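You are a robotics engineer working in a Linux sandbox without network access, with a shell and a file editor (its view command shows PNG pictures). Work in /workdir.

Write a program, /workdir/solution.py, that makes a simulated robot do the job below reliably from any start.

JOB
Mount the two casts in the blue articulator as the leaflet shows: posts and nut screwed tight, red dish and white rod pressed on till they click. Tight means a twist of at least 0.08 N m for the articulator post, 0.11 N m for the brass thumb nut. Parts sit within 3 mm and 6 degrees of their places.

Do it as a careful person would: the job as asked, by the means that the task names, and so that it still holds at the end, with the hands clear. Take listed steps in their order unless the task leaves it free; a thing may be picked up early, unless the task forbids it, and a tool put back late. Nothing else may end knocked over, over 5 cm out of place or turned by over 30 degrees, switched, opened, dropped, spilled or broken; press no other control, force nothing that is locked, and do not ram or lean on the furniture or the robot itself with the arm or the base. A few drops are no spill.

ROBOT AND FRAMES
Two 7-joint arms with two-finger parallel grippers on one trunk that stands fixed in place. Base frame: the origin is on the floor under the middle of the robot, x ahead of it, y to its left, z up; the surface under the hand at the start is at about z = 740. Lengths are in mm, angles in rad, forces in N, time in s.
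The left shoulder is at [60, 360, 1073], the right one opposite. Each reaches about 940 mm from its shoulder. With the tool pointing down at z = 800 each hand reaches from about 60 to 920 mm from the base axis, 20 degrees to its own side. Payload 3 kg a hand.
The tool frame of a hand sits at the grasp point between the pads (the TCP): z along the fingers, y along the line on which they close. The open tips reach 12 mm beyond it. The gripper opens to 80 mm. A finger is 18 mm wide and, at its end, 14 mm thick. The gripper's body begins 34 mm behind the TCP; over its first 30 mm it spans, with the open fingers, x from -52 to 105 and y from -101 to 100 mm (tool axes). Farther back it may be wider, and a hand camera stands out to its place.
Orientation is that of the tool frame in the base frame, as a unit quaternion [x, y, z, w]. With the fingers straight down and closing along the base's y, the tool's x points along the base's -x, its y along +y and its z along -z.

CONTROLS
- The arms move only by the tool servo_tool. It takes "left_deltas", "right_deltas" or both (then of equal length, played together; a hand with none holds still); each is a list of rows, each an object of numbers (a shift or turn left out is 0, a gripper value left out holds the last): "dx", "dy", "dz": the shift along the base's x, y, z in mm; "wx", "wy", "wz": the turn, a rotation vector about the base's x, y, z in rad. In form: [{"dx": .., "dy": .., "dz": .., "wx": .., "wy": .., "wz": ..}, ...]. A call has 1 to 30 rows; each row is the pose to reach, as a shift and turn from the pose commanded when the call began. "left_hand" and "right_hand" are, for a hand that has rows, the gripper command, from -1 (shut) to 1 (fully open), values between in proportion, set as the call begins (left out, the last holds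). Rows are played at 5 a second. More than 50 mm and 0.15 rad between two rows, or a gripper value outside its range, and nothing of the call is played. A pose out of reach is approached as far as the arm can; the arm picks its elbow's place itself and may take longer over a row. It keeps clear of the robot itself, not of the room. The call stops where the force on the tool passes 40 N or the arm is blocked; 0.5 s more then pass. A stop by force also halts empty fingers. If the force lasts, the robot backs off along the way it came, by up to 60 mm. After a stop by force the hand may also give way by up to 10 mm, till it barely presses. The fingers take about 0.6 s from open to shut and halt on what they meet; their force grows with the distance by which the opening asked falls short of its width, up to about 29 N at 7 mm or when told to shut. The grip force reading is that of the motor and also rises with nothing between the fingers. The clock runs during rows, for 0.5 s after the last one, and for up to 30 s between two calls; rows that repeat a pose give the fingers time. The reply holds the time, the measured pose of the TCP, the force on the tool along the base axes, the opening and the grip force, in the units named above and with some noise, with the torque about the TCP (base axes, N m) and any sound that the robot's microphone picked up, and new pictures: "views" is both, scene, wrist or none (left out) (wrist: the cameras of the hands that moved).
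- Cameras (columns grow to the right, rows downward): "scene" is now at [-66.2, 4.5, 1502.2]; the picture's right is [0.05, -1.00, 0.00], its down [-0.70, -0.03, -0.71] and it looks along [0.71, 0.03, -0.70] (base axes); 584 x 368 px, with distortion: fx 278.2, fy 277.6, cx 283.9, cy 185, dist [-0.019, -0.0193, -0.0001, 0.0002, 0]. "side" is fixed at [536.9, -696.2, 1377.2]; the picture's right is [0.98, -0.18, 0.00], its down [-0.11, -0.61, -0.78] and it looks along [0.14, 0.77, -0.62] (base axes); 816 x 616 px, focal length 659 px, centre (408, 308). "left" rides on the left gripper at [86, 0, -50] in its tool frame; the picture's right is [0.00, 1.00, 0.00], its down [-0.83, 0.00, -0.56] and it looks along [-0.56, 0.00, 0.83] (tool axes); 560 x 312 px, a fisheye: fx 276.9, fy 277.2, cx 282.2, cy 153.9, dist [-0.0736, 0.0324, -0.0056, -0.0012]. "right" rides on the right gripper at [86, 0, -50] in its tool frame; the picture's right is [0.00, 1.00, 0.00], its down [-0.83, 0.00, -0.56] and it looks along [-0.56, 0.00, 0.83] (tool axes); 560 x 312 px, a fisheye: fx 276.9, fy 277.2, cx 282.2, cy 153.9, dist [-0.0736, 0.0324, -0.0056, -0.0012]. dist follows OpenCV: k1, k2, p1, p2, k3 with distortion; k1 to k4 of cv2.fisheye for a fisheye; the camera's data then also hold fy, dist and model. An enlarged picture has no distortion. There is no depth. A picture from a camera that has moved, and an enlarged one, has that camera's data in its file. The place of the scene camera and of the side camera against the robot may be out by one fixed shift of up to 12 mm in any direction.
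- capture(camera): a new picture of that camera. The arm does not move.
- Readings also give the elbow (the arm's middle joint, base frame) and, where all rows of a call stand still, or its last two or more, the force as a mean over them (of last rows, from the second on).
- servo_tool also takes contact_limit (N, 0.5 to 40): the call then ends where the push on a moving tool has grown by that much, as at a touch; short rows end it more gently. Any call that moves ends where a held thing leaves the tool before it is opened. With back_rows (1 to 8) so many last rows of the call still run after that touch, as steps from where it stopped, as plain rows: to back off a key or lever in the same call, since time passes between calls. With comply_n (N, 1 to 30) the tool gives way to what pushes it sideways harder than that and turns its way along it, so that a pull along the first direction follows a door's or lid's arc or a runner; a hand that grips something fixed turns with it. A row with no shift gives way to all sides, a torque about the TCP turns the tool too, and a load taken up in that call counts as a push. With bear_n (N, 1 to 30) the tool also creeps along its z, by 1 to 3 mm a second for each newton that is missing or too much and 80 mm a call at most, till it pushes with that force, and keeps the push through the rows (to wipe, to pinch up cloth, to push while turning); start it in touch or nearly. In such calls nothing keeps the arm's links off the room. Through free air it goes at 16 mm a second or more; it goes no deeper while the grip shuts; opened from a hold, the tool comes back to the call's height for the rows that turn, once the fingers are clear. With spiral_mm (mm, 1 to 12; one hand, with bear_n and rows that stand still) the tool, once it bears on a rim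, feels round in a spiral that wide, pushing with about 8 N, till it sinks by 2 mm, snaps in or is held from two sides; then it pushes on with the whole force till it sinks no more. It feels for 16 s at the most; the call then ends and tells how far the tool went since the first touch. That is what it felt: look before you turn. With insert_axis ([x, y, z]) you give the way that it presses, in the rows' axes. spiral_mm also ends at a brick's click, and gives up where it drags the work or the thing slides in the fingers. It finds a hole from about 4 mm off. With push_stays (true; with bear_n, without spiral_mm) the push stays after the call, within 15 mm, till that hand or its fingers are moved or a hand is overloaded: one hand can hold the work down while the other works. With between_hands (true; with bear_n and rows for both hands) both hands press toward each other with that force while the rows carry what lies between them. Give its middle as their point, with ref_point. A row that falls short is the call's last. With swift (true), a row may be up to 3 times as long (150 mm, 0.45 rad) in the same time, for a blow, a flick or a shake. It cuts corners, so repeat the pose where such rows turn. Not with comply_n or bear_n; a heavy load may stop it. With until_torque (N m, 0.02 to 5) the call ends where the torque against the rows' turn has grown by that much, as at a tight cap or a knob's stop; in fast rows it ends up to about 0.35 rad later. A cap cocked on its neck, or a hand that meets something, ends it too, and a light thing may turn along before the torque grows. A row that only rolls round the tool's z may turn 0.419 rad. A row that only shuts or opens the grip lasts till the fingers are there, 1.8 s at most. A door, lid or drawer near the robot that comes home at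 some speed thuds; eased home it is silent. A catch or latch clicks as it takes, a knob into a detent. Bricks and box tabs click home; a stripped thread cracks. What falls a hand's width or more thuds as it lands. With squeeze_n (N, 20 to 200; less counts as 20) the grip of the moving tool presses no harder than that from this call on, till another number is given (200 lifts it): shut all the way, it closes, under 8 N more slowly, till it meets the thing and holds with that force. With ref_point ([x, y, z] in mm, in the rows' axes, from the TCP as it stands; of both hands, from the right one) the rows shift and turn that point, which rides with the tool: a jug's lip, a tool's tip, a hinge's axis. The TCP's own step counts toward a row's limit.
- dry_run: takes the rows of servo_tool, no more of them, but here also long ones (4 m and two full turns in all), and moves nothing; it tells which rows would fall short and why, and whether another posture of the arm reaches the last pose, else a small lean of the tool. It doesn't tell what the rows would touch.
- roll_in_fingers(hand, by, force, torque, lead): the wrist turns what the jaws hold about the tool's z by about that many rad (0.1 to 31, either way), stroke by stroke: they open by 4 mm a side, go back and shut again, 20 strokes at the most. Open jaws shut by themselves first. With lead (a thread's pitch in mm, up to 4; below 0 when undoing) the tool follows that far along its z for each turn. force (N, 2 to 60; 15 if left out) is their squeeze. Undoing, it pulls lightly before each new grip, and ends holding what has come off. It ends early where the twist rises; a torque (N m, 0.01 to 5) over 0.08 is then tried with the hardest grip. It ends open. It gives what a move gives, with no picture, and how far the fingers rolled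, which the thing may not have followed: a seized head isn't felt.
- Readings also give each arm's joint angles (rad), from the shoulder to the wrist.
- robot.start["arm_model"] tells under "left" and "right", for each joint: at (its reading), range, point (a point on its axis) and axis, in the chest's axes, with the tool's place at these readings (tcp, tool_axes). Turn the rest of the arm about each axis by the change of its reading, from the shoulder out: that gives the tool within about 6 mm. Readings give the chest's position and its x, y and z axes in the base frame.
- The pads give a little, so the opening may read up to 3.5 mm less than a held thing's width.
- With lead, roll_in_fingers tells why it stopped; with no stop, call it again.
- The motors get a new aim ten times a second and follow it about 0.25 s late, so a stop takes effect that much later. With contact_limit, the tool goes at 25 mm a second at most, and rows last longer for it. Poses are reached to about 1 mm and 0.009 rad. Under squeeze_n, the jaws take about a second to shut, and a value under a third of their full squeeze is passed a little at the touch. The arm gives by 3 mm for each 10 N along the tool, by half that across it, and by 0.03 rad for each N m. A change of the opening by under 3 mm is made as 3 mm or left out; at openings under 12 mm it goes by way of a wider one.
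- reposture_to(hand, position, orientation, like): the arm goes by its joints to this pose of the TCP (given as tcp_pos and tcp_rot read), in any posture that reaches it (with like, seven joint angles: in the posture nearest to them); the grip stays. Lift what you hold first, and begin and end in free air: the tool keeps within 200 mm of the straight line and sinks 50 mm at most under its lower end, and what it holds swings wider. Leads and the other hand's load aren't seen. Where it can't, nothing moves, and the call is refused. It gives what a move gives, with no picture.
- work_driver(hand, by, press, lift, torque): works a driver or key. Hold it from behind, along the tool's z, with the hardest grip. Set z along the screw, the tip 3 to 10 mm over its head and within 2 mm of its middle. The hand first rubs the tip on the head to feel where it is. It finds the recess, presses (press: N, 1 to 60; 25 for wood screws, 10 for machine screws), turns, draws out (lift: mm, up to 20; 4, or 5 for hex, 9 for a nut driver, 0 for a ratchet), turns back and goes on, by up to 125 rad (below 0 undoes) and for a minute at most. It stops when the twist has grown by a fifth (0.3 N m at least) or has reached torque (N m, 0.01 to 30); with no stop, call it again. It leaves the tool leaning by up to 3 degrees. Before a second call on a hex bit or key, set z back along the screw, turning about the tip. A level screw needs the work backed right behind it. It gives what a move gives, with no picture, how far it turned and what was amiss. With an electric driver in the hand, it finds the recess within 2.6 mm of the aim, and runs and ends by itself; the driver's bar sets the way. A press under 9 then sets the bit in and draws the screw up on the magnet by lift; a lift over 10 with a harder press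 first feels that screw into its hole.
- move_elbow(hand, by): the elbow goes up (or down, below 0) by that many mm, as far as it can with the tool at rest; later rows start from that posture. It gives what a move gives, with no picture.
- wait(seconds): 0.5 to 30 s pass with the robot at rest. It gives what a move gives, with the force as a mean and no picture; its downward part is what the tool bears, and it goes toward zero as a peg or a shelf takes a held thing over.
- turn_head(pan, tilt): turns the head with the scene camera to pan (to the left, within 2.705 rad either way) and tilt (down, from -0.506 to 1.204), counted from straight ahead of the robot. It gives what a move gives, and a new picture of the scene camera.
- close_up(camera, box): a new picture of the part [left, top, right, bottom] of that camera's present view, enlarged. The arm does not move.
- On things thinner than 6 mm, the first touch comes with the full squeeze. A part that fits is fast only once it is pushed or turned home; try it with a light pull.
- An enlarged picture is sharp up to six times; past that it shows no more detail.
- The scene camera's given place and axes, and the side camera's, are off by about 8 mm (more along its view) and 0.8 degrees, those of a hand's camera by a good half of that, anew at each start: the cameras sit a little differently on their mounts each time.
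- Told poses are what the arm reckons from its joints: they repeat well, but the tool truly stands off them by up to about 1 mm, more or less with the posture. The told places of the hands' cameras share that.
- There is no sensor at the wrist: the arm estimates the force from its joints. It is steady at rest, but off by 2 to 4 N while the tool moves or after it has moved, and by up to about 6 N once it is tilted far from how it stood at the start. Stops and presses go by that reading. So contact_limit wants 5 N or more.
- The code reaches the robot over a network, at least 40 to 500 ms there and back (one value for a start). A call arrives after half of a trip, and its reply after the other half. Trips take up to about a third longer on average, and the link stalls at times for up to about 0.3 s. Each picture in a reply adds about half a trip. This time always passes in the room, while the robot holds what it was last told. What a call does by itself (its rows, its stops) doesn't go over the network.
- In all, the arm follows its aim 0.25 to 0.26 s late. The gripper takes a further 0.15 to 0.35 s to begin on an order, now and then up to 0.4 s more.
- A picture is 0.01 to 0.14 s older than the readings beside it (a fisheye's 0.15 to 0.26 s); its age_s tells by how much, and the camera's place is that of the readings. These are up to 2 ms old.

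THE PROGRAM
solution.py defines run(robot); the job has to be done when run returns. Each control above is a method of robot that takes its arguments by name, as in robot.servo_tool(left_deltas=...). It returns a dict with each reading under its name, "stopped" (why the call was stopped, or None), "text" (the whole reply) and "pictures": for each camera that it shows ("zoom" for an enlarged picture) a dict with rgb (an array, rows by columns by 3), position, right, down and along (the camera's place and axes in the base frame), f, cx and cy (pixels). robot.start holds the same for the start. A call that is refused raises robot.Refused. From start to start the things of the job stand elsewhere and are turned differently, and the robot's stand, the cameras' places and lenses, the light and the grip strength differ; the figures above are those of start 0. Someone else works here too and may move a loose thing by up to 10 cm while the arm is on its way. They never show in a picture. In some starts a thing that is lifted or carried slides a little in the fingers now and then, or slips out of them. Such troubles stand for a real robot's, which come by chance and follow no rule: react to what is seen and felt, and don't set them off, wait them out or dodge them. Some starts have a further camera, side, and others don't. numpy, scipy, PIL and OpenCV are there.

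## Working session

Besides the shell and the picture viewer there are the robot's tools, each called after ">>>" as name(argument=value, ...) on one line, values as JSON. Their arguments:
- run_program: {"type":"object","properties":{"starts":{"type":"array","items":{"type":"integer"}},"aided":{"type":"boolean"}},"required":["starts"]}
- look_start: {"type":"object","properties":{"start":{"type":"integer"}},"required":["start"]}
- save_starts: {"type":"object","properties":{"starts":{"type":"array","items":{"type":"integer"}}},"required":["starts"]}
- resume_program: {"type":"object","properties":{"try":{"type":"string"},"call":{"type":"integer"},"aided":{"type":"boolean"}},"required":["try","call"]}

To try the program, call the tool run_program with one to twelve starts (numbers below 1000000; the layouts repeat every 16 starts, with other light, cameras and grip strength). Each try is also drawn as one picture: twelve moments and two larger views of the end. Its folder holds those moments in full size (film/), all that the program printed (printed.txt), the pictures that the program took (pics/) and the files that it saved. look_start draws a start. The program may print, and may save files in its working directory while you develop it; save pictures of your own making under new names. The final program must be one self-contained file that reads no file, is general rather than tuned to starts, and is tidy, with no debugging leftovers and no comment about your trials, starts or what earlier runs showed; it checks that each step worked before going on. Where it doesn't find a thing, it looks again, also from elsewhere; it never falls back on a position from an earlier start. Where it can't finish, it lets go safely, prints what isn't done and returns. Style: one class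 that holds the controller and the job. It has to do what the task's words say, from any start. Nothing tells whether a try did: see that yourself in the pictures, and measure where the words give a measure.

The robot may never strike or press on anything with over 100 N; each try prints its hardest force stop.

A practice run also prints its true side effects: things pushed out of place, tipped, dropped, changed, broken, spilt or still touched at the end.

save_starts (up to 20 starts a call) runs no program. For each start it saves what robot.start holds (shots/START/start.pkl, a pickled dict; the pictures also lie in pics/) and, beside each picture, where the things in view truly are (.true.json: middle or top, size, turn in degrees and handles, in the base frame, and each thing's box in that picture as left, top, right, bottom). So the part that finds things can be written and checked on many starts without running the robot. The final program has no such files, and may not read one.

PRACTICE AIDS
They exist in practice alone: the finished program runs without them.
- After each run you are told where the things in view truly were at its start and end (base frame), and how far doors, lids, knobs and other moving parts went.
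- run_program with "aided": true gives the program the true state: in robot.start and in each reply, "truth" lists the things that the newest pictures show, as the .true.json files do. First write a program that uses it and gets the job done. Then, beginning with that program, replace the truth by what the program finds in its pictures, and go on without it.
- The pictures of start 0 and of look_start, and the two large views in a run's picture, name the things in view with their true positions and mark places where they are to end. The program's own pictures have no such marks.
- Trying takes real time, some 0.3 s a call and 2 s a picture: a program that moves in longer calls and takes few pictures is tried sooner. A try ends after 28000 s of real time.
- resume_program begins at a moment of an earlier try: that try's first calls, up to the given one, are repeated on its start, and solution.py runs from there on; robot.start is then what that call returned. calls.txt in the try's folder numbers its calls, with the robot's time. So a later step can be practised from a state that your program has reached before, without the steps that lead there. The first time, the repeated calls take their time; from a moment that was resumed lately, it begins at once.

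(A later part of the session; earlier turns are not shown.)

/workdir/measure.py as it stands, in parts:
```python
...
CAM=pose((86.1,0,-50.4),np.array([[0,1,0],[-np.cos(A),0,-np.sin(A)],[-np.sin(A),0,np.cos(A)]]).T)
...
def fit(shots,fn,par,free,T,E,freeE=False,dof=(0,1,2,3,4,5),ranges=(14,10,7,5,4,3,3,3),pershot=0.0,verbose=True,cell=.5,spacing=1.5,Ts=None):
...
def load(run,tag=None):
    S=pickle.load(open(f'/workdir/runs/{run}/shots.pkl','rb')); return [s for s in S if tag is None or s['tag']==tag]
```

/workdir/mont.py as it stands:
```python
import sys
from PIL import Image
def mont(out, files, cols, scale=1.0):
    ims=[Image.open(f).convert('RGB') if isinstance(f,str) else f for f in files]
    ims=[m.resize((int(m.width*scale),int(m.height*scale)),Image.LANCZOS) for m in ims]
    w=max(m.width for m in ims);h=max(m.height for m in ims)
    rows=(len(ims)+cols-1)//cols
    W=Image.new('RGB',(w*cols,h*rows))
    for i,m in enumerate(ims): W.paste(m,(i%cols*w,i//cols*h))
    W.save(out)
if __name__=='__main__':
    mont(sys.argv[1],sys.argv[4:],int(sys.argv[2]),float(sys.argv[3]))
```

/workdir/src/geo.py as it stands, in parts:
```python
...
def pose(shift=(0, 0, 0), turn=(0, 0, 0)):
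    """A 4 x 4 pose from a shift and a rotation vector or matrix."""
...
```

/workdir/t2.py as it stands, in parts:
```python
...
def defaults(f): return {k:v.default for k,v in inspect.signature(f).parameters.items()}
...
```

```bash
cd /workdir; cat > t9.py <<'EOF'
from t5 import *
import measure
Es=pickle.load(open('Es2.pkl','rb'))
t0=measure.told
def t1(s):
    h=s['hand'];return pose(s['read'][h+'_tcp_pos'],Rotation.from_quat(s['read'][h+'_tcp_rot']).as_matrix())@CAM
def t2(s): return pose(t1(s)[:3,3],t0(s)[:3,:3])
def t3(s): return (t0(s)+t1(s))/2
p=defaults(frame); p.update(xs=28.6,rq=2.7,hq=24,hs=29)
for f in(t0,t1,t2,t3):
  measure.told=f; out=[]
  for st,F in((6,(750,80,740)),(5,(750,-20,740)),(9,(750,30,740))):
    for h in('left','right'):
        S=load(f'006_start{st}','frame'+h)
        T,E,_,D=fit(S,frame,p,[],pose(F),Es[st,h],True,ranges=(7,4,3,3),pershot=.5,verbose=False)
        out.append(np.std([d[:3,3] for d in D]).round(2))
  print(f.__name__,out)
S=load('005_start6')
for s in S[:5]: print(s['read']['left_tcp_pos'],s['read']['left_tcp_rot'],s['position'],s['along'],s['right'])
EOF
python3 t9.py; grep -h -A1 -m3 "left_tcp_pos" runs/004_start6/printed.txt
```

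```text
told [np.float64(0.15), np.float64(0.08), np.float64(0.08), np.float64(0.19), np.float64(0.12), np.float64(0.13)]
t1 [np.float64(0.1), np.float64(0.12), np.float64(0.19), np.float64(0.26), np.float64(0.12), np.float64(0.13)]
t2 [np.float64(0.12), np.float64(0.08), np.float64(0.1), np.float64(0.25), np.float64(0.1), np.float64(0.09)]
t3 [np.float64(0.11), np.float64(0.08), np.float64(0.1), np.float64(0.21), np.float64(0.1), np.float64(0.11)]
[522.2, 297.9, 1077.7] [0.0, 1.0, 0.001, -0.001] [ 436.7  297.6 1128.6] [ 5.601e-01  8.000e-04 -8.284e-01] [-8.e-04  1.e+00  4.e-04]
[522.2, 297.9, 1077.7] [0.0, 1.0, 0.001, -0.001] [ 436.7  297.6 1128.6] [ 5.601e-01  8.000e-04 -8.284e-01] [-8.e-04  1.e+00  4.e-04]
[522.2, 297.9, 1077.7] [0.0, 1.0, 0.001, -0.001] [ 436.7  297.6 1128.6] [ 5.601e-01  8.000e-04 -8.284e-01] [-8.e-04  1.e+00  4.e-04]
[522.2, 297.9, 1077.7] [0.0, 1.0, 0.0, -0.001] [ 436.7  297.6 1128.6] [ 5.601e-01  8.000e-04 -8.284e-01] [-8.e-04  1.e+00  4.e-04]
[522.2, 297.9, 1077.7] [0.0, 1.0, 0.0, -0.001] [ 436.7  297.6 1128.6] [ 5.601e-01  8.000e-04 -8.284e-01] [-8.e-04  1.e+00  4.e-04]
left_tcp_pos: [740.4, 79.9, 925.4]
left_tcp_rot: [0.001, 0.996, 0.0, -0.087]
```

```bash
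cd /workdir
cat > t10.py <<'EOF'
from measure import *
import json
c=pickle.load(open('shots/0/start.pkl','rb'))['pictures']
def ray(c,u,v): return c['along']+c['right']*(u-c['cx'])/c['f']+c['down']*(v-c['cy'])/c['f']
def hit(c,u,v,z): d=ray(c,u,v); return (c['position']+d*(z-c['position'][2])/d[2]).round(0)
s=c['side']; print('leaflet foot',hit(s,635,417,740),hit(s,513,248,740))
for uv in((816,235),(622,87)):
    d=ray(s,*uv); y=hit(s,*((635,417) if uv[0]>800 else (513,248)),740)[1]; print('top',(s['position']+d*(y-s['position'][1])/d[1]).round(0))
print('table front',hit(s,315,610,740),hit(s,300,340,740),'far left',hit(s,575,125,740))
ims=[]
for st in range(16):
    p=pickle.load(open(f'shots/{st}/start.pkl','rb'))['pictures']['scene']; ims.append(Image.fromarray(p['rgb']).crop((100,50,500,250)))
mont('pics/m.png',ims,4,1)
EOF
python3 t10.py
```

```text
leaflet foot [ 928. -187.  740.] [893. 217. 740.]
top [1076. -187.  997.]
top [1037.  217. 1014.]
table front [ 506. -364.  740.] [514.  42. 740.] far left [1198.  696.  740.]
```

View /workdir/pics/m.png

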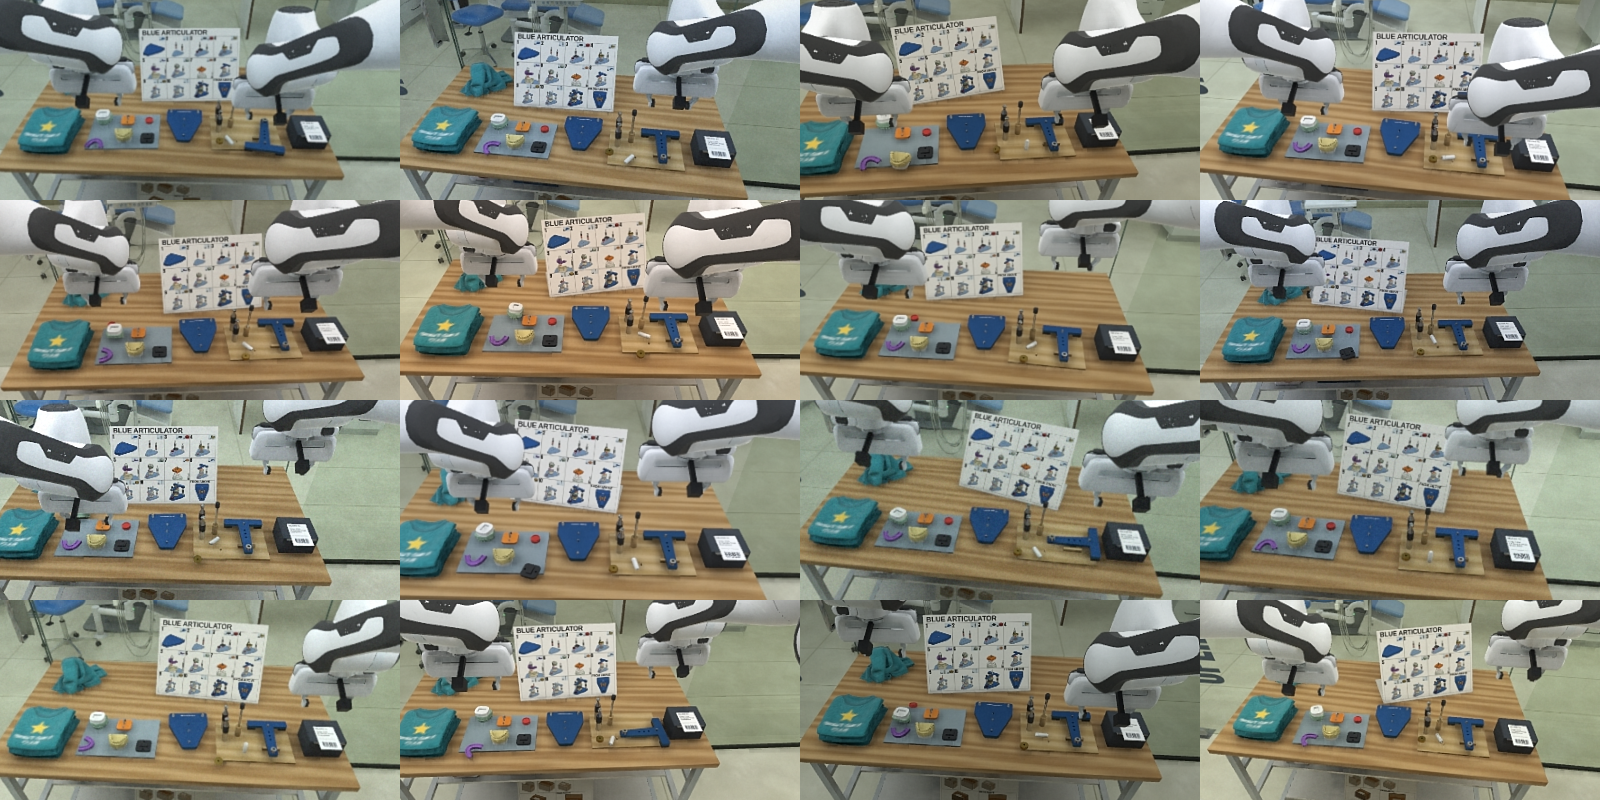

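```bash
cd /workdir; ls -la . src runs pics | head -120
```

```text
.:
total 124
drwxr-xr-x  7 agent agent 4096 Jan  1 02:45 .
drwxr-xr-x 22 root  root  4096 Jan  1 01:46 ..
-rw-r--r--  1 agent agent  278 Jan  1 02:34 E11.pkl
-rw-r--r--  1 agent agent  278 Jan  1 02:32 E6.pkl
-rw-r--r--  1 agent agent 1129 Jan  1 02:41 Es.pkl
-rw-r--r--  1 agent agent 1129 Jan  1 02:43 Es2.pkl
-rw-r--r--  1 agent agent 3069 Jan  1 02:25 devlib.py
-rw-r--r--  1 agent agent 1492 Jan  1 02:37 exp.py
-rw-r--r--  1 agent agent 5520 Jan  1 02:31 measure.py
-rw-r--r--  1 agent agent  550 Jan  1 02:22 mont.py
drwxr-xr-x  2 agent agent 4096 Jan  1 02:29 pics
drwxr-xr-x 10 agent agent 4096 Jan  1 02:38 runs
drwxr-xr-x 18 agent agent 4096 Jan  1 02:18 shots
-rw-r--r--  1 agent agent  359 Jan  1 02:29 showshots.py
-rw-r--r--  1 agent agent 4561 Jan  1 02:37 solution.py
drwxr-xr-x  2 agent agent 4096 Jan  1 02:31 src
drwxr-xr-x  3 agent agent 4096 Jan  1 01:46 start0
-rw-r--r--  1 agent agent 1056 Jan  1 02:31 t1.py
-rw-r--r--  1 agent agent  804 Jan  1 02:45 t10.py
-rw-r--r--  1 agent agent 1554 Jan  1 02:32 t2.py
-rw-r--r--  1 agent agent  348 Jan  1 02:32 t3.py
-rw-r--r--  1 agent agent 3010 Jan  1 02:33 t4.py
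-rw-r--r--  1 agent agent 2920 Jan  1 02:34 t5.py
-rw-r--r--  1 agent agent  926 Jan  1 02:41 t6.py
-rw-r--r--  1 agent agent  766 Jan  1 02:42 t7.py
-rw-r--r--  1 agent agent 3658 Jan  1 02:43 t8.py
-rw-r--r--  1 agent agent  849 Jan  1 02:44 t9.py
-rw-r--r--  1 agent agent  946 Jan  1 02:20 t_lay.py

pics:
total 7244
drwxr-xr-x 2 agent agent    4096 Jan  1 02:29 .
drwxr-xr-x 7 agent agent    4096 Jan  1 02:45 ..
-rw-r--r-- 1 agent agent 1957058 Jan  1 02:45 m.png
-rw-r--r-- 1 agent agent 1667058 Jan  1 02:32 m1.png
-rw-r--r-- 1 agent agent 3782725 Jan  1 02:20 sides.png

runs:
total 40
drwxr-xr-x 10 agent agent 4096 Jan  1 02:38 .
drwxr-xr-x  7 agent agent 4096 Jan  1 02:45 ..
drwxr-xr-x  4 agent agent 4096 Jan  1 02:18 002_start0
drwxr-xr-x  4 agent agent 4096 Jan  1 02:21 003_start0
drwxr-xr-x  4 agent agent 4096 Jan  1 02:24 004_start6
drwxr-xr-x  4 agent agent 4096 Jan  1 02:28 005_start11
drwxr-xr-x  4 agent agent 4096 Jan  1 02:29 005_start6
drwxr-xr-x  4 agent agent 4096 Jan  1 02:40 006_start5
drwxr-xr-x  4 agent agent 4096 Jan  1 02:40 006_start6
drwxr-xr-x  4 agent agent 4096 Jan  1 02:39 006_start9

src:
total 16
drwxr-xr-x 2 agent agent 4096 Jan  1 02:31 .
drwxr-xr-x 7 agent agent 4096 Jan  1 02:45 ..
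-rw-r--r-- 1 agent agent 7535 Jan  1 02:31 geo.py
```

```bash
cd /workdir; cat src/geo.py; cat devlib.py; cat measure.py
```

```text
import cv2
import numpy as np
from scipy.spatial.transform import Rotation

DEG = np.pi / 180
UP = np.array([0.0, 0.0, 1.0])


# ---------------------------------------------------------------- poses

def pose(shift=(0, 0, 0), turn=(0, 0, 0)):
    """A 4 x 4 pose from a shift and a rotation vector or matrix."""
    out = np.eye(4)
    turn = np.asarray(turn, float)
    out[:3, :3] = turn if turn.ndim == 2 else Rotation.from_rotvec(turn).as_matrix()
    out[:3, 3] = shift
    return out


def spin(degrees):
    return pose(turn=(0, 0, degrees * DEG))


def pitch(degrees):
    return pose(turn=(0, degrees * DEG, 0))


def inv(p):
    return pose(-p[:3, :3].T @ p[:3, 3], p[:3, :3].T)


def carry(p, points):
    return np.asarray(points, float) @ p[:3, :3].T + p[:3, 3]


def rotvec(p):
    return Rotation.from_matrix(p[:3, :3]).as_rotvec()


def unit(v):
    return v / np.maximum(np.linalg.norm(v, axis=-1, keepdims=True), 1e-9)


def norm(v):
    return float(np.linalg.norm(v))


def heading(p):
    return np.arctan2(p[1, 0] - p[0, 1], p[0, 0] + p[1, 1]) / DEG


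def lean(p):
    return np.arccos(np.clip(p[2, 2], -1, 1)) / DEG


def wrap(degrees, period=360):
    return (degrees + period / 2) % period - period / 2


def nudge(p, step, about=None):
    """The pose shifted by step[:3] and turned by step[3:] (outer axes) about a point."""
    about = p[:3, 3] if about is None else np.asarray(about, float)
    turn = step[3:] if len(step) > 3 else (0, 0, 0)
    return pose(about + step[:3], turn) @ pose(-about) @ p


def swing(a, b):
    """The shortest rotation vector that takes direction a to direction b."""
    axis = np.cross(a, b)
    return unit(axis) * np.arctan2(norm(axis), np.dot(a, b))


# ---------------------------------------------------------------- shapes

def level(outline, z):
    return np.c_[outline, np.full(len(outline), float(z))]


def prism(outline, low, high):
    return np.array([level(outline, low), level(outline, high)])


def lathe(profile, x=0.0, y=0.0, sides=36):
    """A round solid from (radius, height) pairs, from the bottom up."""
    angle = np.arange(sides) * 2 * np.pi / sides
    ring = np.c_[np.cos(angle), np.sin(angle)]
    return np.array([level(ring * r + (x, y), z) for r, z in profile])


def rounded(corners, radii, steps=5):
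    """An anticlockwise polygon with its corners rounded."""
    corners = np.asarray(corners, float)
    out = []
    for i, r in enumerate(np.broadcast_to(radii, len(corners))):
        here = corners[i]
        if r == 0:
            out.append(here)
            continue
        a, b = unit(corners[i - 1] - here), unit(corners[(i + 1) % len(corners)] - here)
        half = np.arccos(a @ b) / 2
        centre = here + unit(a + b) * r / np.sin(half)
        first = here + a * r / np.tan(half) - centre
        for t in np.arctan2(first[1], first[0]) + np.linspace(0, np.pi - 2 * half, steps):
            out.append(centre + r * np.array([np.cos(t), np.sin(t)]))
    return np.array(out)


def oblong(length, width, radius=0.0, x=0.0, y=0.0):
    half = np.array([(1, -1), (1, 1), (-1, 1), (-1, -1)]) * (length / 2, width / 2)
    return rounded(half + (x, y), radius)


def mirrored(half):
    """A whole outline from its half with y <= 0, listed from the front to the back."""
    half = np.asarray(half, float)
    return np.r_[half, [p * (1, -1) for p in half[::-1] if p[1] != 0]]


def edge_samples(rings, hollow, spacing):
    """Points along the edges of a solid: place, direction and the normals of both faces."""
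    after = np.roll(rings, -1, axis=1)
    side = unit(np.cross(after[1:] - rings[:-1], rings[1:] - after[:-1]))
    cap = np.broadcast_to(UP, (1,) + rings.shape[1:])
    faces = np.r_[-cap, side, cap]
    below, above = faces[:-1].copy(), faces[1:].copy()
    if hollow:
        below[1:], above[:-1], side = -below[1:], -above[:-1], -side
        if hollow == "pit":
            below[0] = UP
    start = np.r_[rings, rings[:-1]].reshape(-1, 3)
    end = np.r_[after, rings[1:]].reshape(-1, 3)
    one = np.r_[below, side].reshape(-1, 3)
    two = np.r_[above, np.roll(side, 1, axis=1)].reshape(-1, 3)
    length = np.linalg.norm(end - start, axis=1)
    count = np.ceil(length / spacing - 0.013).astype(int)
    edge = np.repeat(np.arange(len(count)), count)
    part = (np.arange(len(edge)) - np.repeat(np.cumsum(count) - count, count) + 0.5) / count[edge]
    place = start[edge] + (end - start)[edge] * part[:, None]
    return place, unit(end - start)[edge], one[edge], two[edge], (length / np.maximum(count, 1))[edge]


def build(solids, spacing=1.5, cell=0.5, filled=True):
    """A part's model from (rings, role) pairs: edge samples, and cells that tell what hides them."""
    columns = zip(*(edge_samples(r, role in ("hole", "pit") and role, spacing) for r, role in solids))
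    model = {key: np.concatenate(c) for key, c in zip(("place", "along", "one", "two", "length"), columns)}
    model["solids"] = solids
    corners = np.concatenate([r.reshape(-1, 3) for r, _ in solids])
    model["low"], model["high"] = corners.min(0), corners.max(0)
    if not filled:
        return model
    origin = model["low"] - 2 * cell
    cells = np.zeros(np.ceil((model["high"] - origin) / cell).astype(int)[::-1] + 3, np.uint8)
    for rings, role in solids:
        heights = rings[:, 0, 2]
        for k in range(len(cells)):
            z = origin[2] + k * cell
            if heights[0] - 1e-6 <= z <= heights[-1] + 1e-6:
                i = min(np.searchsorted(heights, z, "right"), len(heights) - 1)
                mix = (z - heights[i - 1]) / max(heights[i] - heights[i - 1], 1e-9)
                ring = (rings[i - 1] * (1 - mix) + rings[i] * mix - origin)[:, :2] / cell
                cv2.fillPoly(cells[k], [np.rint(ring * 16).astype(np.int32)], int(role not in ("hole", "pit")), shift=4)
    model.update(cells=cells, origin=origin, cell=cell)
    return model


def inside(model, points):
    index = np.rint((points - model["origin"]) / model["cell"]).astype(int)[..., ::-1]
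    index = np.clip(index, 0, np.array(model["cells"].shape) - 1)
    return model["cells"][index[..., 0], index[..., 1], index[..., 2]] > 0


def shadowed(model, points, eye):
    """Which points (in the model's axes) the model hides from the eye."""
    ray = unit(eye - points)
    with np.errstate(divide="ignore", invalid="ignore"):
        a, b = (model["low"] - points) / ray, (model["high"] - points) / ray
    enter = np.maximum(np.nanmax(np.minimum(a, b), axis=1), 0.8)
    leave = np.minimum(np.nanmin(np.maximum(a, b), axis=1), np.linalg.norm(eye - points, axis=1))
    hit = leave > enter
    steps = enter[hit, None] + (leave - enter)[hit, None] * np.linspace(0, 1, 40) ** 1.5
    hit[hit] = inside(model, points[hit, None] + ray[hit, None] * steps[..., None]).any(axis=1)
    return hit


def visible_edges(model, eye, others=()):
    """Indices of the edge samples that an eye (in the model's axes) sees, and which are outlines."""
    ray = unit(eye - model["place"])
    a, b = (model["one"] * ray).sum(1), (model["two"] * ray).sum(1)
    outline = a * b < 0
    crease = (a > 0.08) & (b > 0.08) & ((model["one"] * model["two"]).sum(1) < 0.8)
    index = np.flatnonzero(outline | crease)
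    lifted = model["place"][index] + unit(model["one"] + model["two"])[index] * 1.0
    seen = ~(inside(model, lifted) | shadowed(model, lifted, eye))
    for other, into in others:
        seen[seen] = ~shadowed(other, carry(into, lifted[seen]), carry(into, eye))
    return index[seen], outline[index[seen]]
import numpy as np, time, pickle, cv2
from scipy.spatial.transform import Rotation as Rot
def rv(v): return Rot.from_rotvec(v).as_matrix()
def Rz(a): return rv([0,0,a])
def Ry(a): return rv([0,a,0])
def Rx(a): return rv([a,0,0])
D=np.pi/180
DOWN=np.diag([-1.,1,-1])
CAM_P=np.array([86.,0,-50])
class Dev:
    def __init__(s,robot):
        s.r=robot; s.last=robot.start; s.shots=[]
        s.cmd={h:s.pose(h) for h in('left','right')}
        s.lens={h:{k:v for k,v in robot.start['pictures'][h].items() if k!='rgb'} for h in('left','right') if h in robot.start.get('pictures',{})}
    def pose(s,h): return np.array(s.last[h+'_tcp_pos']),Rot.from_quat(s.last[h+'_tcp_rot']).as_matrix()
    def move(s,h,p,R,grip=None,step=40,rstep=.13,hold=1,**kw):
        p0,R0=s.cmd[h]
        p=np.array(p,float)
        w=Rot.from_matrix(R@R0.T).as_rotvec()
        n=max(1,int(np.ceil(max(np.linalg.norm(p-p0)/step,np.linalg.norm(w)/rstep))))
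        if n+hold>30:
            s.move(h,(p0+p)/2,rv(w/2)@R0,grip,step,rstep,0); return s.move(h,p,R,grip,step,rstep,hold,**kw)
        rows=[dict(zip(('dx','dy','dz','wx','wy','wz'),map(float,np.r_[(p-p0),w]*min(1,i/n)))) for i in range(1,n+1+hold)]
        a={h+'_deltas':rows}
        if grip is not None: a[h+'_hand']=float(np.clip(grip/40-1,-1,1))
        s.last=r=s.r.servo_tool(**a,**kw)
        q,Q=s.pose(h)
        s.cmd[h]=(p,R)
        if r['stopped'] or np.linalg.norm(q-p)>3 or 'bear_n' in kw:
            print('  stop/short',h,r['stopped'],np.round(q-p,1)); s.cmd[h]=(q,Q)
        return r
    def campose(s,h):
        p,R=s.pose(h); a=34.1*D
        C=np.array([[0,1,0],[-np.cos(a),0,-np.sin(a)],[-np.sin(a),0,np.cos(a)]]).T
        return p+R@CAM_P,R@C
    def pix(s,h,X):
        c,C=s.campose(h); L=s.lens[h]
        x=(np.atleast_2d(X)-c)@C; r=np.hypot(x[:,0],x[:,1])+1e-9; t=np.arctan2(r,x[:,2]); k=L['dist']
        td=t*(1+k[0]*t**2+k[1]*t**4+k[2]*t**6+k[3]*t**8)
        return np.c_[L['cx']+L['f']*td*x[:,0]/r,L['cy']+L['fy']*td*x[:,1]/r]
    def zoom(s,h,X,rad,tag=''):
        c,C=s.campose(h); x=(np.array(X)-c)@C; u=x[:2]/x[2]; w=rad/x[2]*np.linalg.norm(x)/x[2]
        ends=np.array([[u[0]-w,u[1],1],[u[0]+w,u[1],1]])
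        q=s.pix(h,c+ends@C.T); v=s.pix(h,X)[0][1]; v=np.clip(v,6,306)
        return s.box(h,[max(0,q[0,0]),v-6,min(560,q[1,0]),v+6],tag)
    def box(s,h,box,tag=''):
        r=s.r.close_up(camera=h,box=[int(round(b)) for b in box]); z=dict(r['pictures']['zoom'])
        z.update(tag=tag,hand=h,box=box,read={k:v for k,v in s.last.items() if k not in('pictures','text','arm_model')})
        s.shots.append(z); return z
    def view(s,h,X,dist,az,el,**kw):
        """camera at dist from X; az = direction it looks (deg), el = tool pitch (deg, + fingers outward)"""
        R=Rz(az*D)@Ry(-el*D)@DOWN; a=30*D
        d=R@np.array([-np.sin(a),0,np.cos(a)])
        return s.move(h,np.array(X)-d*dist-R@CAM_P,R,hold=2,**kw)
    def save(s,name='shots.pkl'): pickle.dump(s.shots,open(name,'wb'))
    def truth(s,name):
        return [t for t in s.r.start['truth'] if name in t['name']]
import sys,pickle
sys.path.insert(0,'/workdir/src')
from geo import *
from PIL import Image,ImageDraw
from mont import mont
A=34.2*DEG
CAM=pose((86.1,0,-50.4),np.array([[0,1,0],[-np.cos(A),0,-np.sin(A)],[-np.sin(A),0,np.cos(A)]]).T)
def told(s):
    M=np.c_[s['right'],s['down'],s['along']]; u,_,v=np.linalg.svd(M); return pose(s['position'],u@v)
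def proj(s,C,X):
    x=carry(inv(C),X); return x[...,:2]/x[...,2:]*s['f']+(s['cx']-OFF,s['cy']-OFF),x
OFF=0.5
def prep(s):
    if 'img' not in s: s['img']=cv2.GaussianBlur(np.sqrt(s['rgb'].astype(np.float32)*255+400),(0,0),0.9)
    return s['img']
def match(s,C,T,m,R,others=()):
    eye=carry(inv(T),C[:3,3]); idx,outl=visible_edges(m,eye,others)
    X=carry(T,m['place'][idx]); u,x=proj(s,C,X); u2,_=proj(s,C,X+m['along'][idx]@T[:3,:3].T*.1)
    ln=np.linalg.norm(u2-u,axis=1)*10*m['length'][idx]
    t=unit(u2-u); n=np.c_[-t[:,1],t[:,0]]
    ok=(u>R+3).all(1)&(u<557-R).all(1)&(ln>0.7)
    idx,u,x,t,n,X,ln=idx[ok],u[ok],x[ok],t[ok],n[ok],X[ok],ln[ok]
    if len(idx)==0: return None
    o=np.arange(-R-2,R+3); img=prep(s); pr=0
    for k in(-1.5,0,1.5):
        q=(u[:,None]+n[:,None]*o[None,:,None]+t[:,None]*k).astype(np.float32)
        pr=pr+cv2.remap(img,q[...,0],q[...,1],cv2.INTER_LINEAR)/3
    g=np.linalg.norm(pr[:,2:]-pr[:,:-2],axis=2)/2
    c=g[:,1:-1]; pk=(c>=g[:,:-2])&(c>=g[:,2:])
    sc=np.sqrt(c)*pk*np.exp(-.5*(o[2:-2]/(R*.7))**2)
    j=sc.argmax(1); r=np.arange(len(j)); a,b,c_=g[r,j],g[r,j+1],g[r,j+2]
    d=o[2:-2][j]+np.clip(.5*(a-c_)/np.minimum(a-2*b+c_,-1e-6),-.5,.5)
    w=np.clip((b-2.0)/6,0,1)*(sc.max(1)>0)*np.minimum(ln/5,1)
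    G=np.c_[n*s['f']/x[:,2:],-(n*x[:,:2]).sum(1)*s['f']/x[:,2]**2]
    return dict(idx=idx,d=d,w=w,G=G,x=x,X=X,u=u,n=n)
def fit(shots,fn,par,free,T,E,freeE=False,dof=(0,1,2,3,4,5),ranges=(14,10,7,5,4,3,3,3),pershot=0.0,verbose=True,cell=.5,spacing=1.5,Ts=None):
    par=dict(par); D=[np.eye(4) for s in shots]
    for R in ranges:
        m=build(fn(**par),spacing,cell); dm=[]
        for k in free:
            for h in(1e-3,-1e-3):
                m2=build(fn(**{**par,k:par[k]+h}),spacing,filled=False)
                if m2['place'].shape==m['place'].shape: dm.append((m2['place']-m['place'])/h);break
            else: dm.append(m['place']*0)
        J=[];d=[];w=[];N=len(shots)
        for i,s in enumerate(shots):
            C=D[i]@told(s)@E; Ti=T if Ts is None else Ts[i]@T
            q=match(s,C,Ti,m,R)
            if q is None: continue
            Gw=q['G']@C[:3,:3].T; Gt=Gw if Ts is None else Gw@Ts[i][:3,:3]
            Xt=q['X'] if Ts is None else carry(inv(Ts[i]),q['X'])
            ps=np.zeros((len(Gw),3*N)); ps[:,3*i:3*i+3]=-Gw
            J.append(np.c_[Gt,np.cross(Xt-T[:3,3],Gt),-q['G'],-np.cross(q['x'],q['G']),ps,np.array([((Gw@Ti[:3,:3])*a[q['idx']]).sum(1) for a in dm]).reshape(len(dm),len(Gw)).T]);d.append(q['d']);w.append(q['w'])
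        J=np.concatenate(J);d=np.concatenate(d);w=np.concatenate(w)
        pri=np.r_[[1e-4 if i in dof else 1e12 for i in range(6)],[1e-3 if freeE else 1e12]*6,[20/pershot**2 if pershot else 1e12]*(3*N),[3.]*len(free)]
        x0=np.zeros(len(pri)); x0[12:12+3*N]=np.concatenate([a[:3,3] for a in D])
        z=np.zeros(J.shape[1])
        for sc in np.geomspace(R/1.5,max(.6,R/8),8):
            r=d-J@z; ww=w/(1+(r/sc)**2)**2
            z=np.linalg.solve(J.T@(J*ww[:,None])+np.diag(pri),J.T@(ww*d)-pri*x0)
        T=nudge(T,z[:6]);E=E@pose(z[6:9],z[9:12])
        D=[pose(z[12+3*i:15+3*i])@D[i] for i in range(N)]
        for k,v in zip(free,z[12+3*N:]): par[k]=par[k]+v
    if verbose:
        print('n',len(r),'med|r|',np.round(np.median(np.abs(r[w>.3])),2),'T',T[:3,3].round(2),(rotvec(T)/DEG).round(2),'E',E[:3,3].round(2),(rotvec(E)/DEG).round(2))
        if pershot: print('pershot',np.array([a[:3,3] for a in D]).round(2).tolist())
        print({k:round(float(v),2) for k,v in par.items()})
    return T,E,par,D
def draw(s,C,T,m,scale=1):
    im=cv2.resize(s['rgb'],None,fx=scale,fy=scale,interpolation=cv2.INTER_CUBIC); idx,o=visible_edges(m,carry(inv(T),C[:3,3]))
    u,_=proj(s,C,carry(T,m['place'][idx]))
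    for p,k in zip(u,o): cv2.circle(im,tuple(np.rint(((p+.5)*scale-.5)*16).astype(int)),12,(255,0,255) if k else (0,255,0),-1,cv2.LINE_AA,4)
    return Image.fromarray(im)
def show(shots,T,E,m,D=None,cols=3,scale=1,Ts=None):
    mont('/workdir/pics/m.png',[draw(s,(D[i] if D else np.eye(4))@told(s)@E,T if Ts is None else Ts[i]@T,m) for i,s in enumerate(shots)],cols,scale)
def ortho(s,C,T,z,half,res=8,plane='xy',grid=5):
    a=(np.arange(int(2*half*res))+.5)/res-half; U,V=np.meshgrid(a,-a)
    P={'xy':np.stack([U,V,U*0+z],-1),'xz':np.stack([U,U*0+z,V+half-5],-1),'yz':np.stack([U*0+z,U,V+half-5],-1)}[plane]
    u,_=proj(s,C,carry(T,P)); u=u.astype(np.float32)
    im=Image.fromarray(cv2.remap(s['rgb'],u[...,0],u[...,1],cv2.INTER_CUBIC)); dr=ImageDraw.Draw(im,'RGBA')
    for g in range(-int(half//grid)*grid,int(half)+1,grid):
        p=(g+half)*res; col=(255,0,0,110) if g%10==0 else (0,0,0,50)
        dr.line([p,0,p,im.height],fill=col); 
        if g%10==0: dr.text((p+2,0),str(g),fill=(255,0,0),font_size=14)
    for g in range(-200,200,grid):
        p=(half-g)*res if plane=='xy' else (2*half-5-g)*res; col=(255,0,0,110) if g%10==0 else (0,0,0,50)
        dr.line([0,p,im.width,p],fill=col)
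        if g%10==0: dr.text((0,p),str(g),fill=(255,0,0),font_size=14)
    return im
def load(run,tag=None):
    S=pickle.load(open(f'/workdir/runs/{run}/shots.pkl','rb')); return [s for s in S if tag is None or s['tag']==tag]
```

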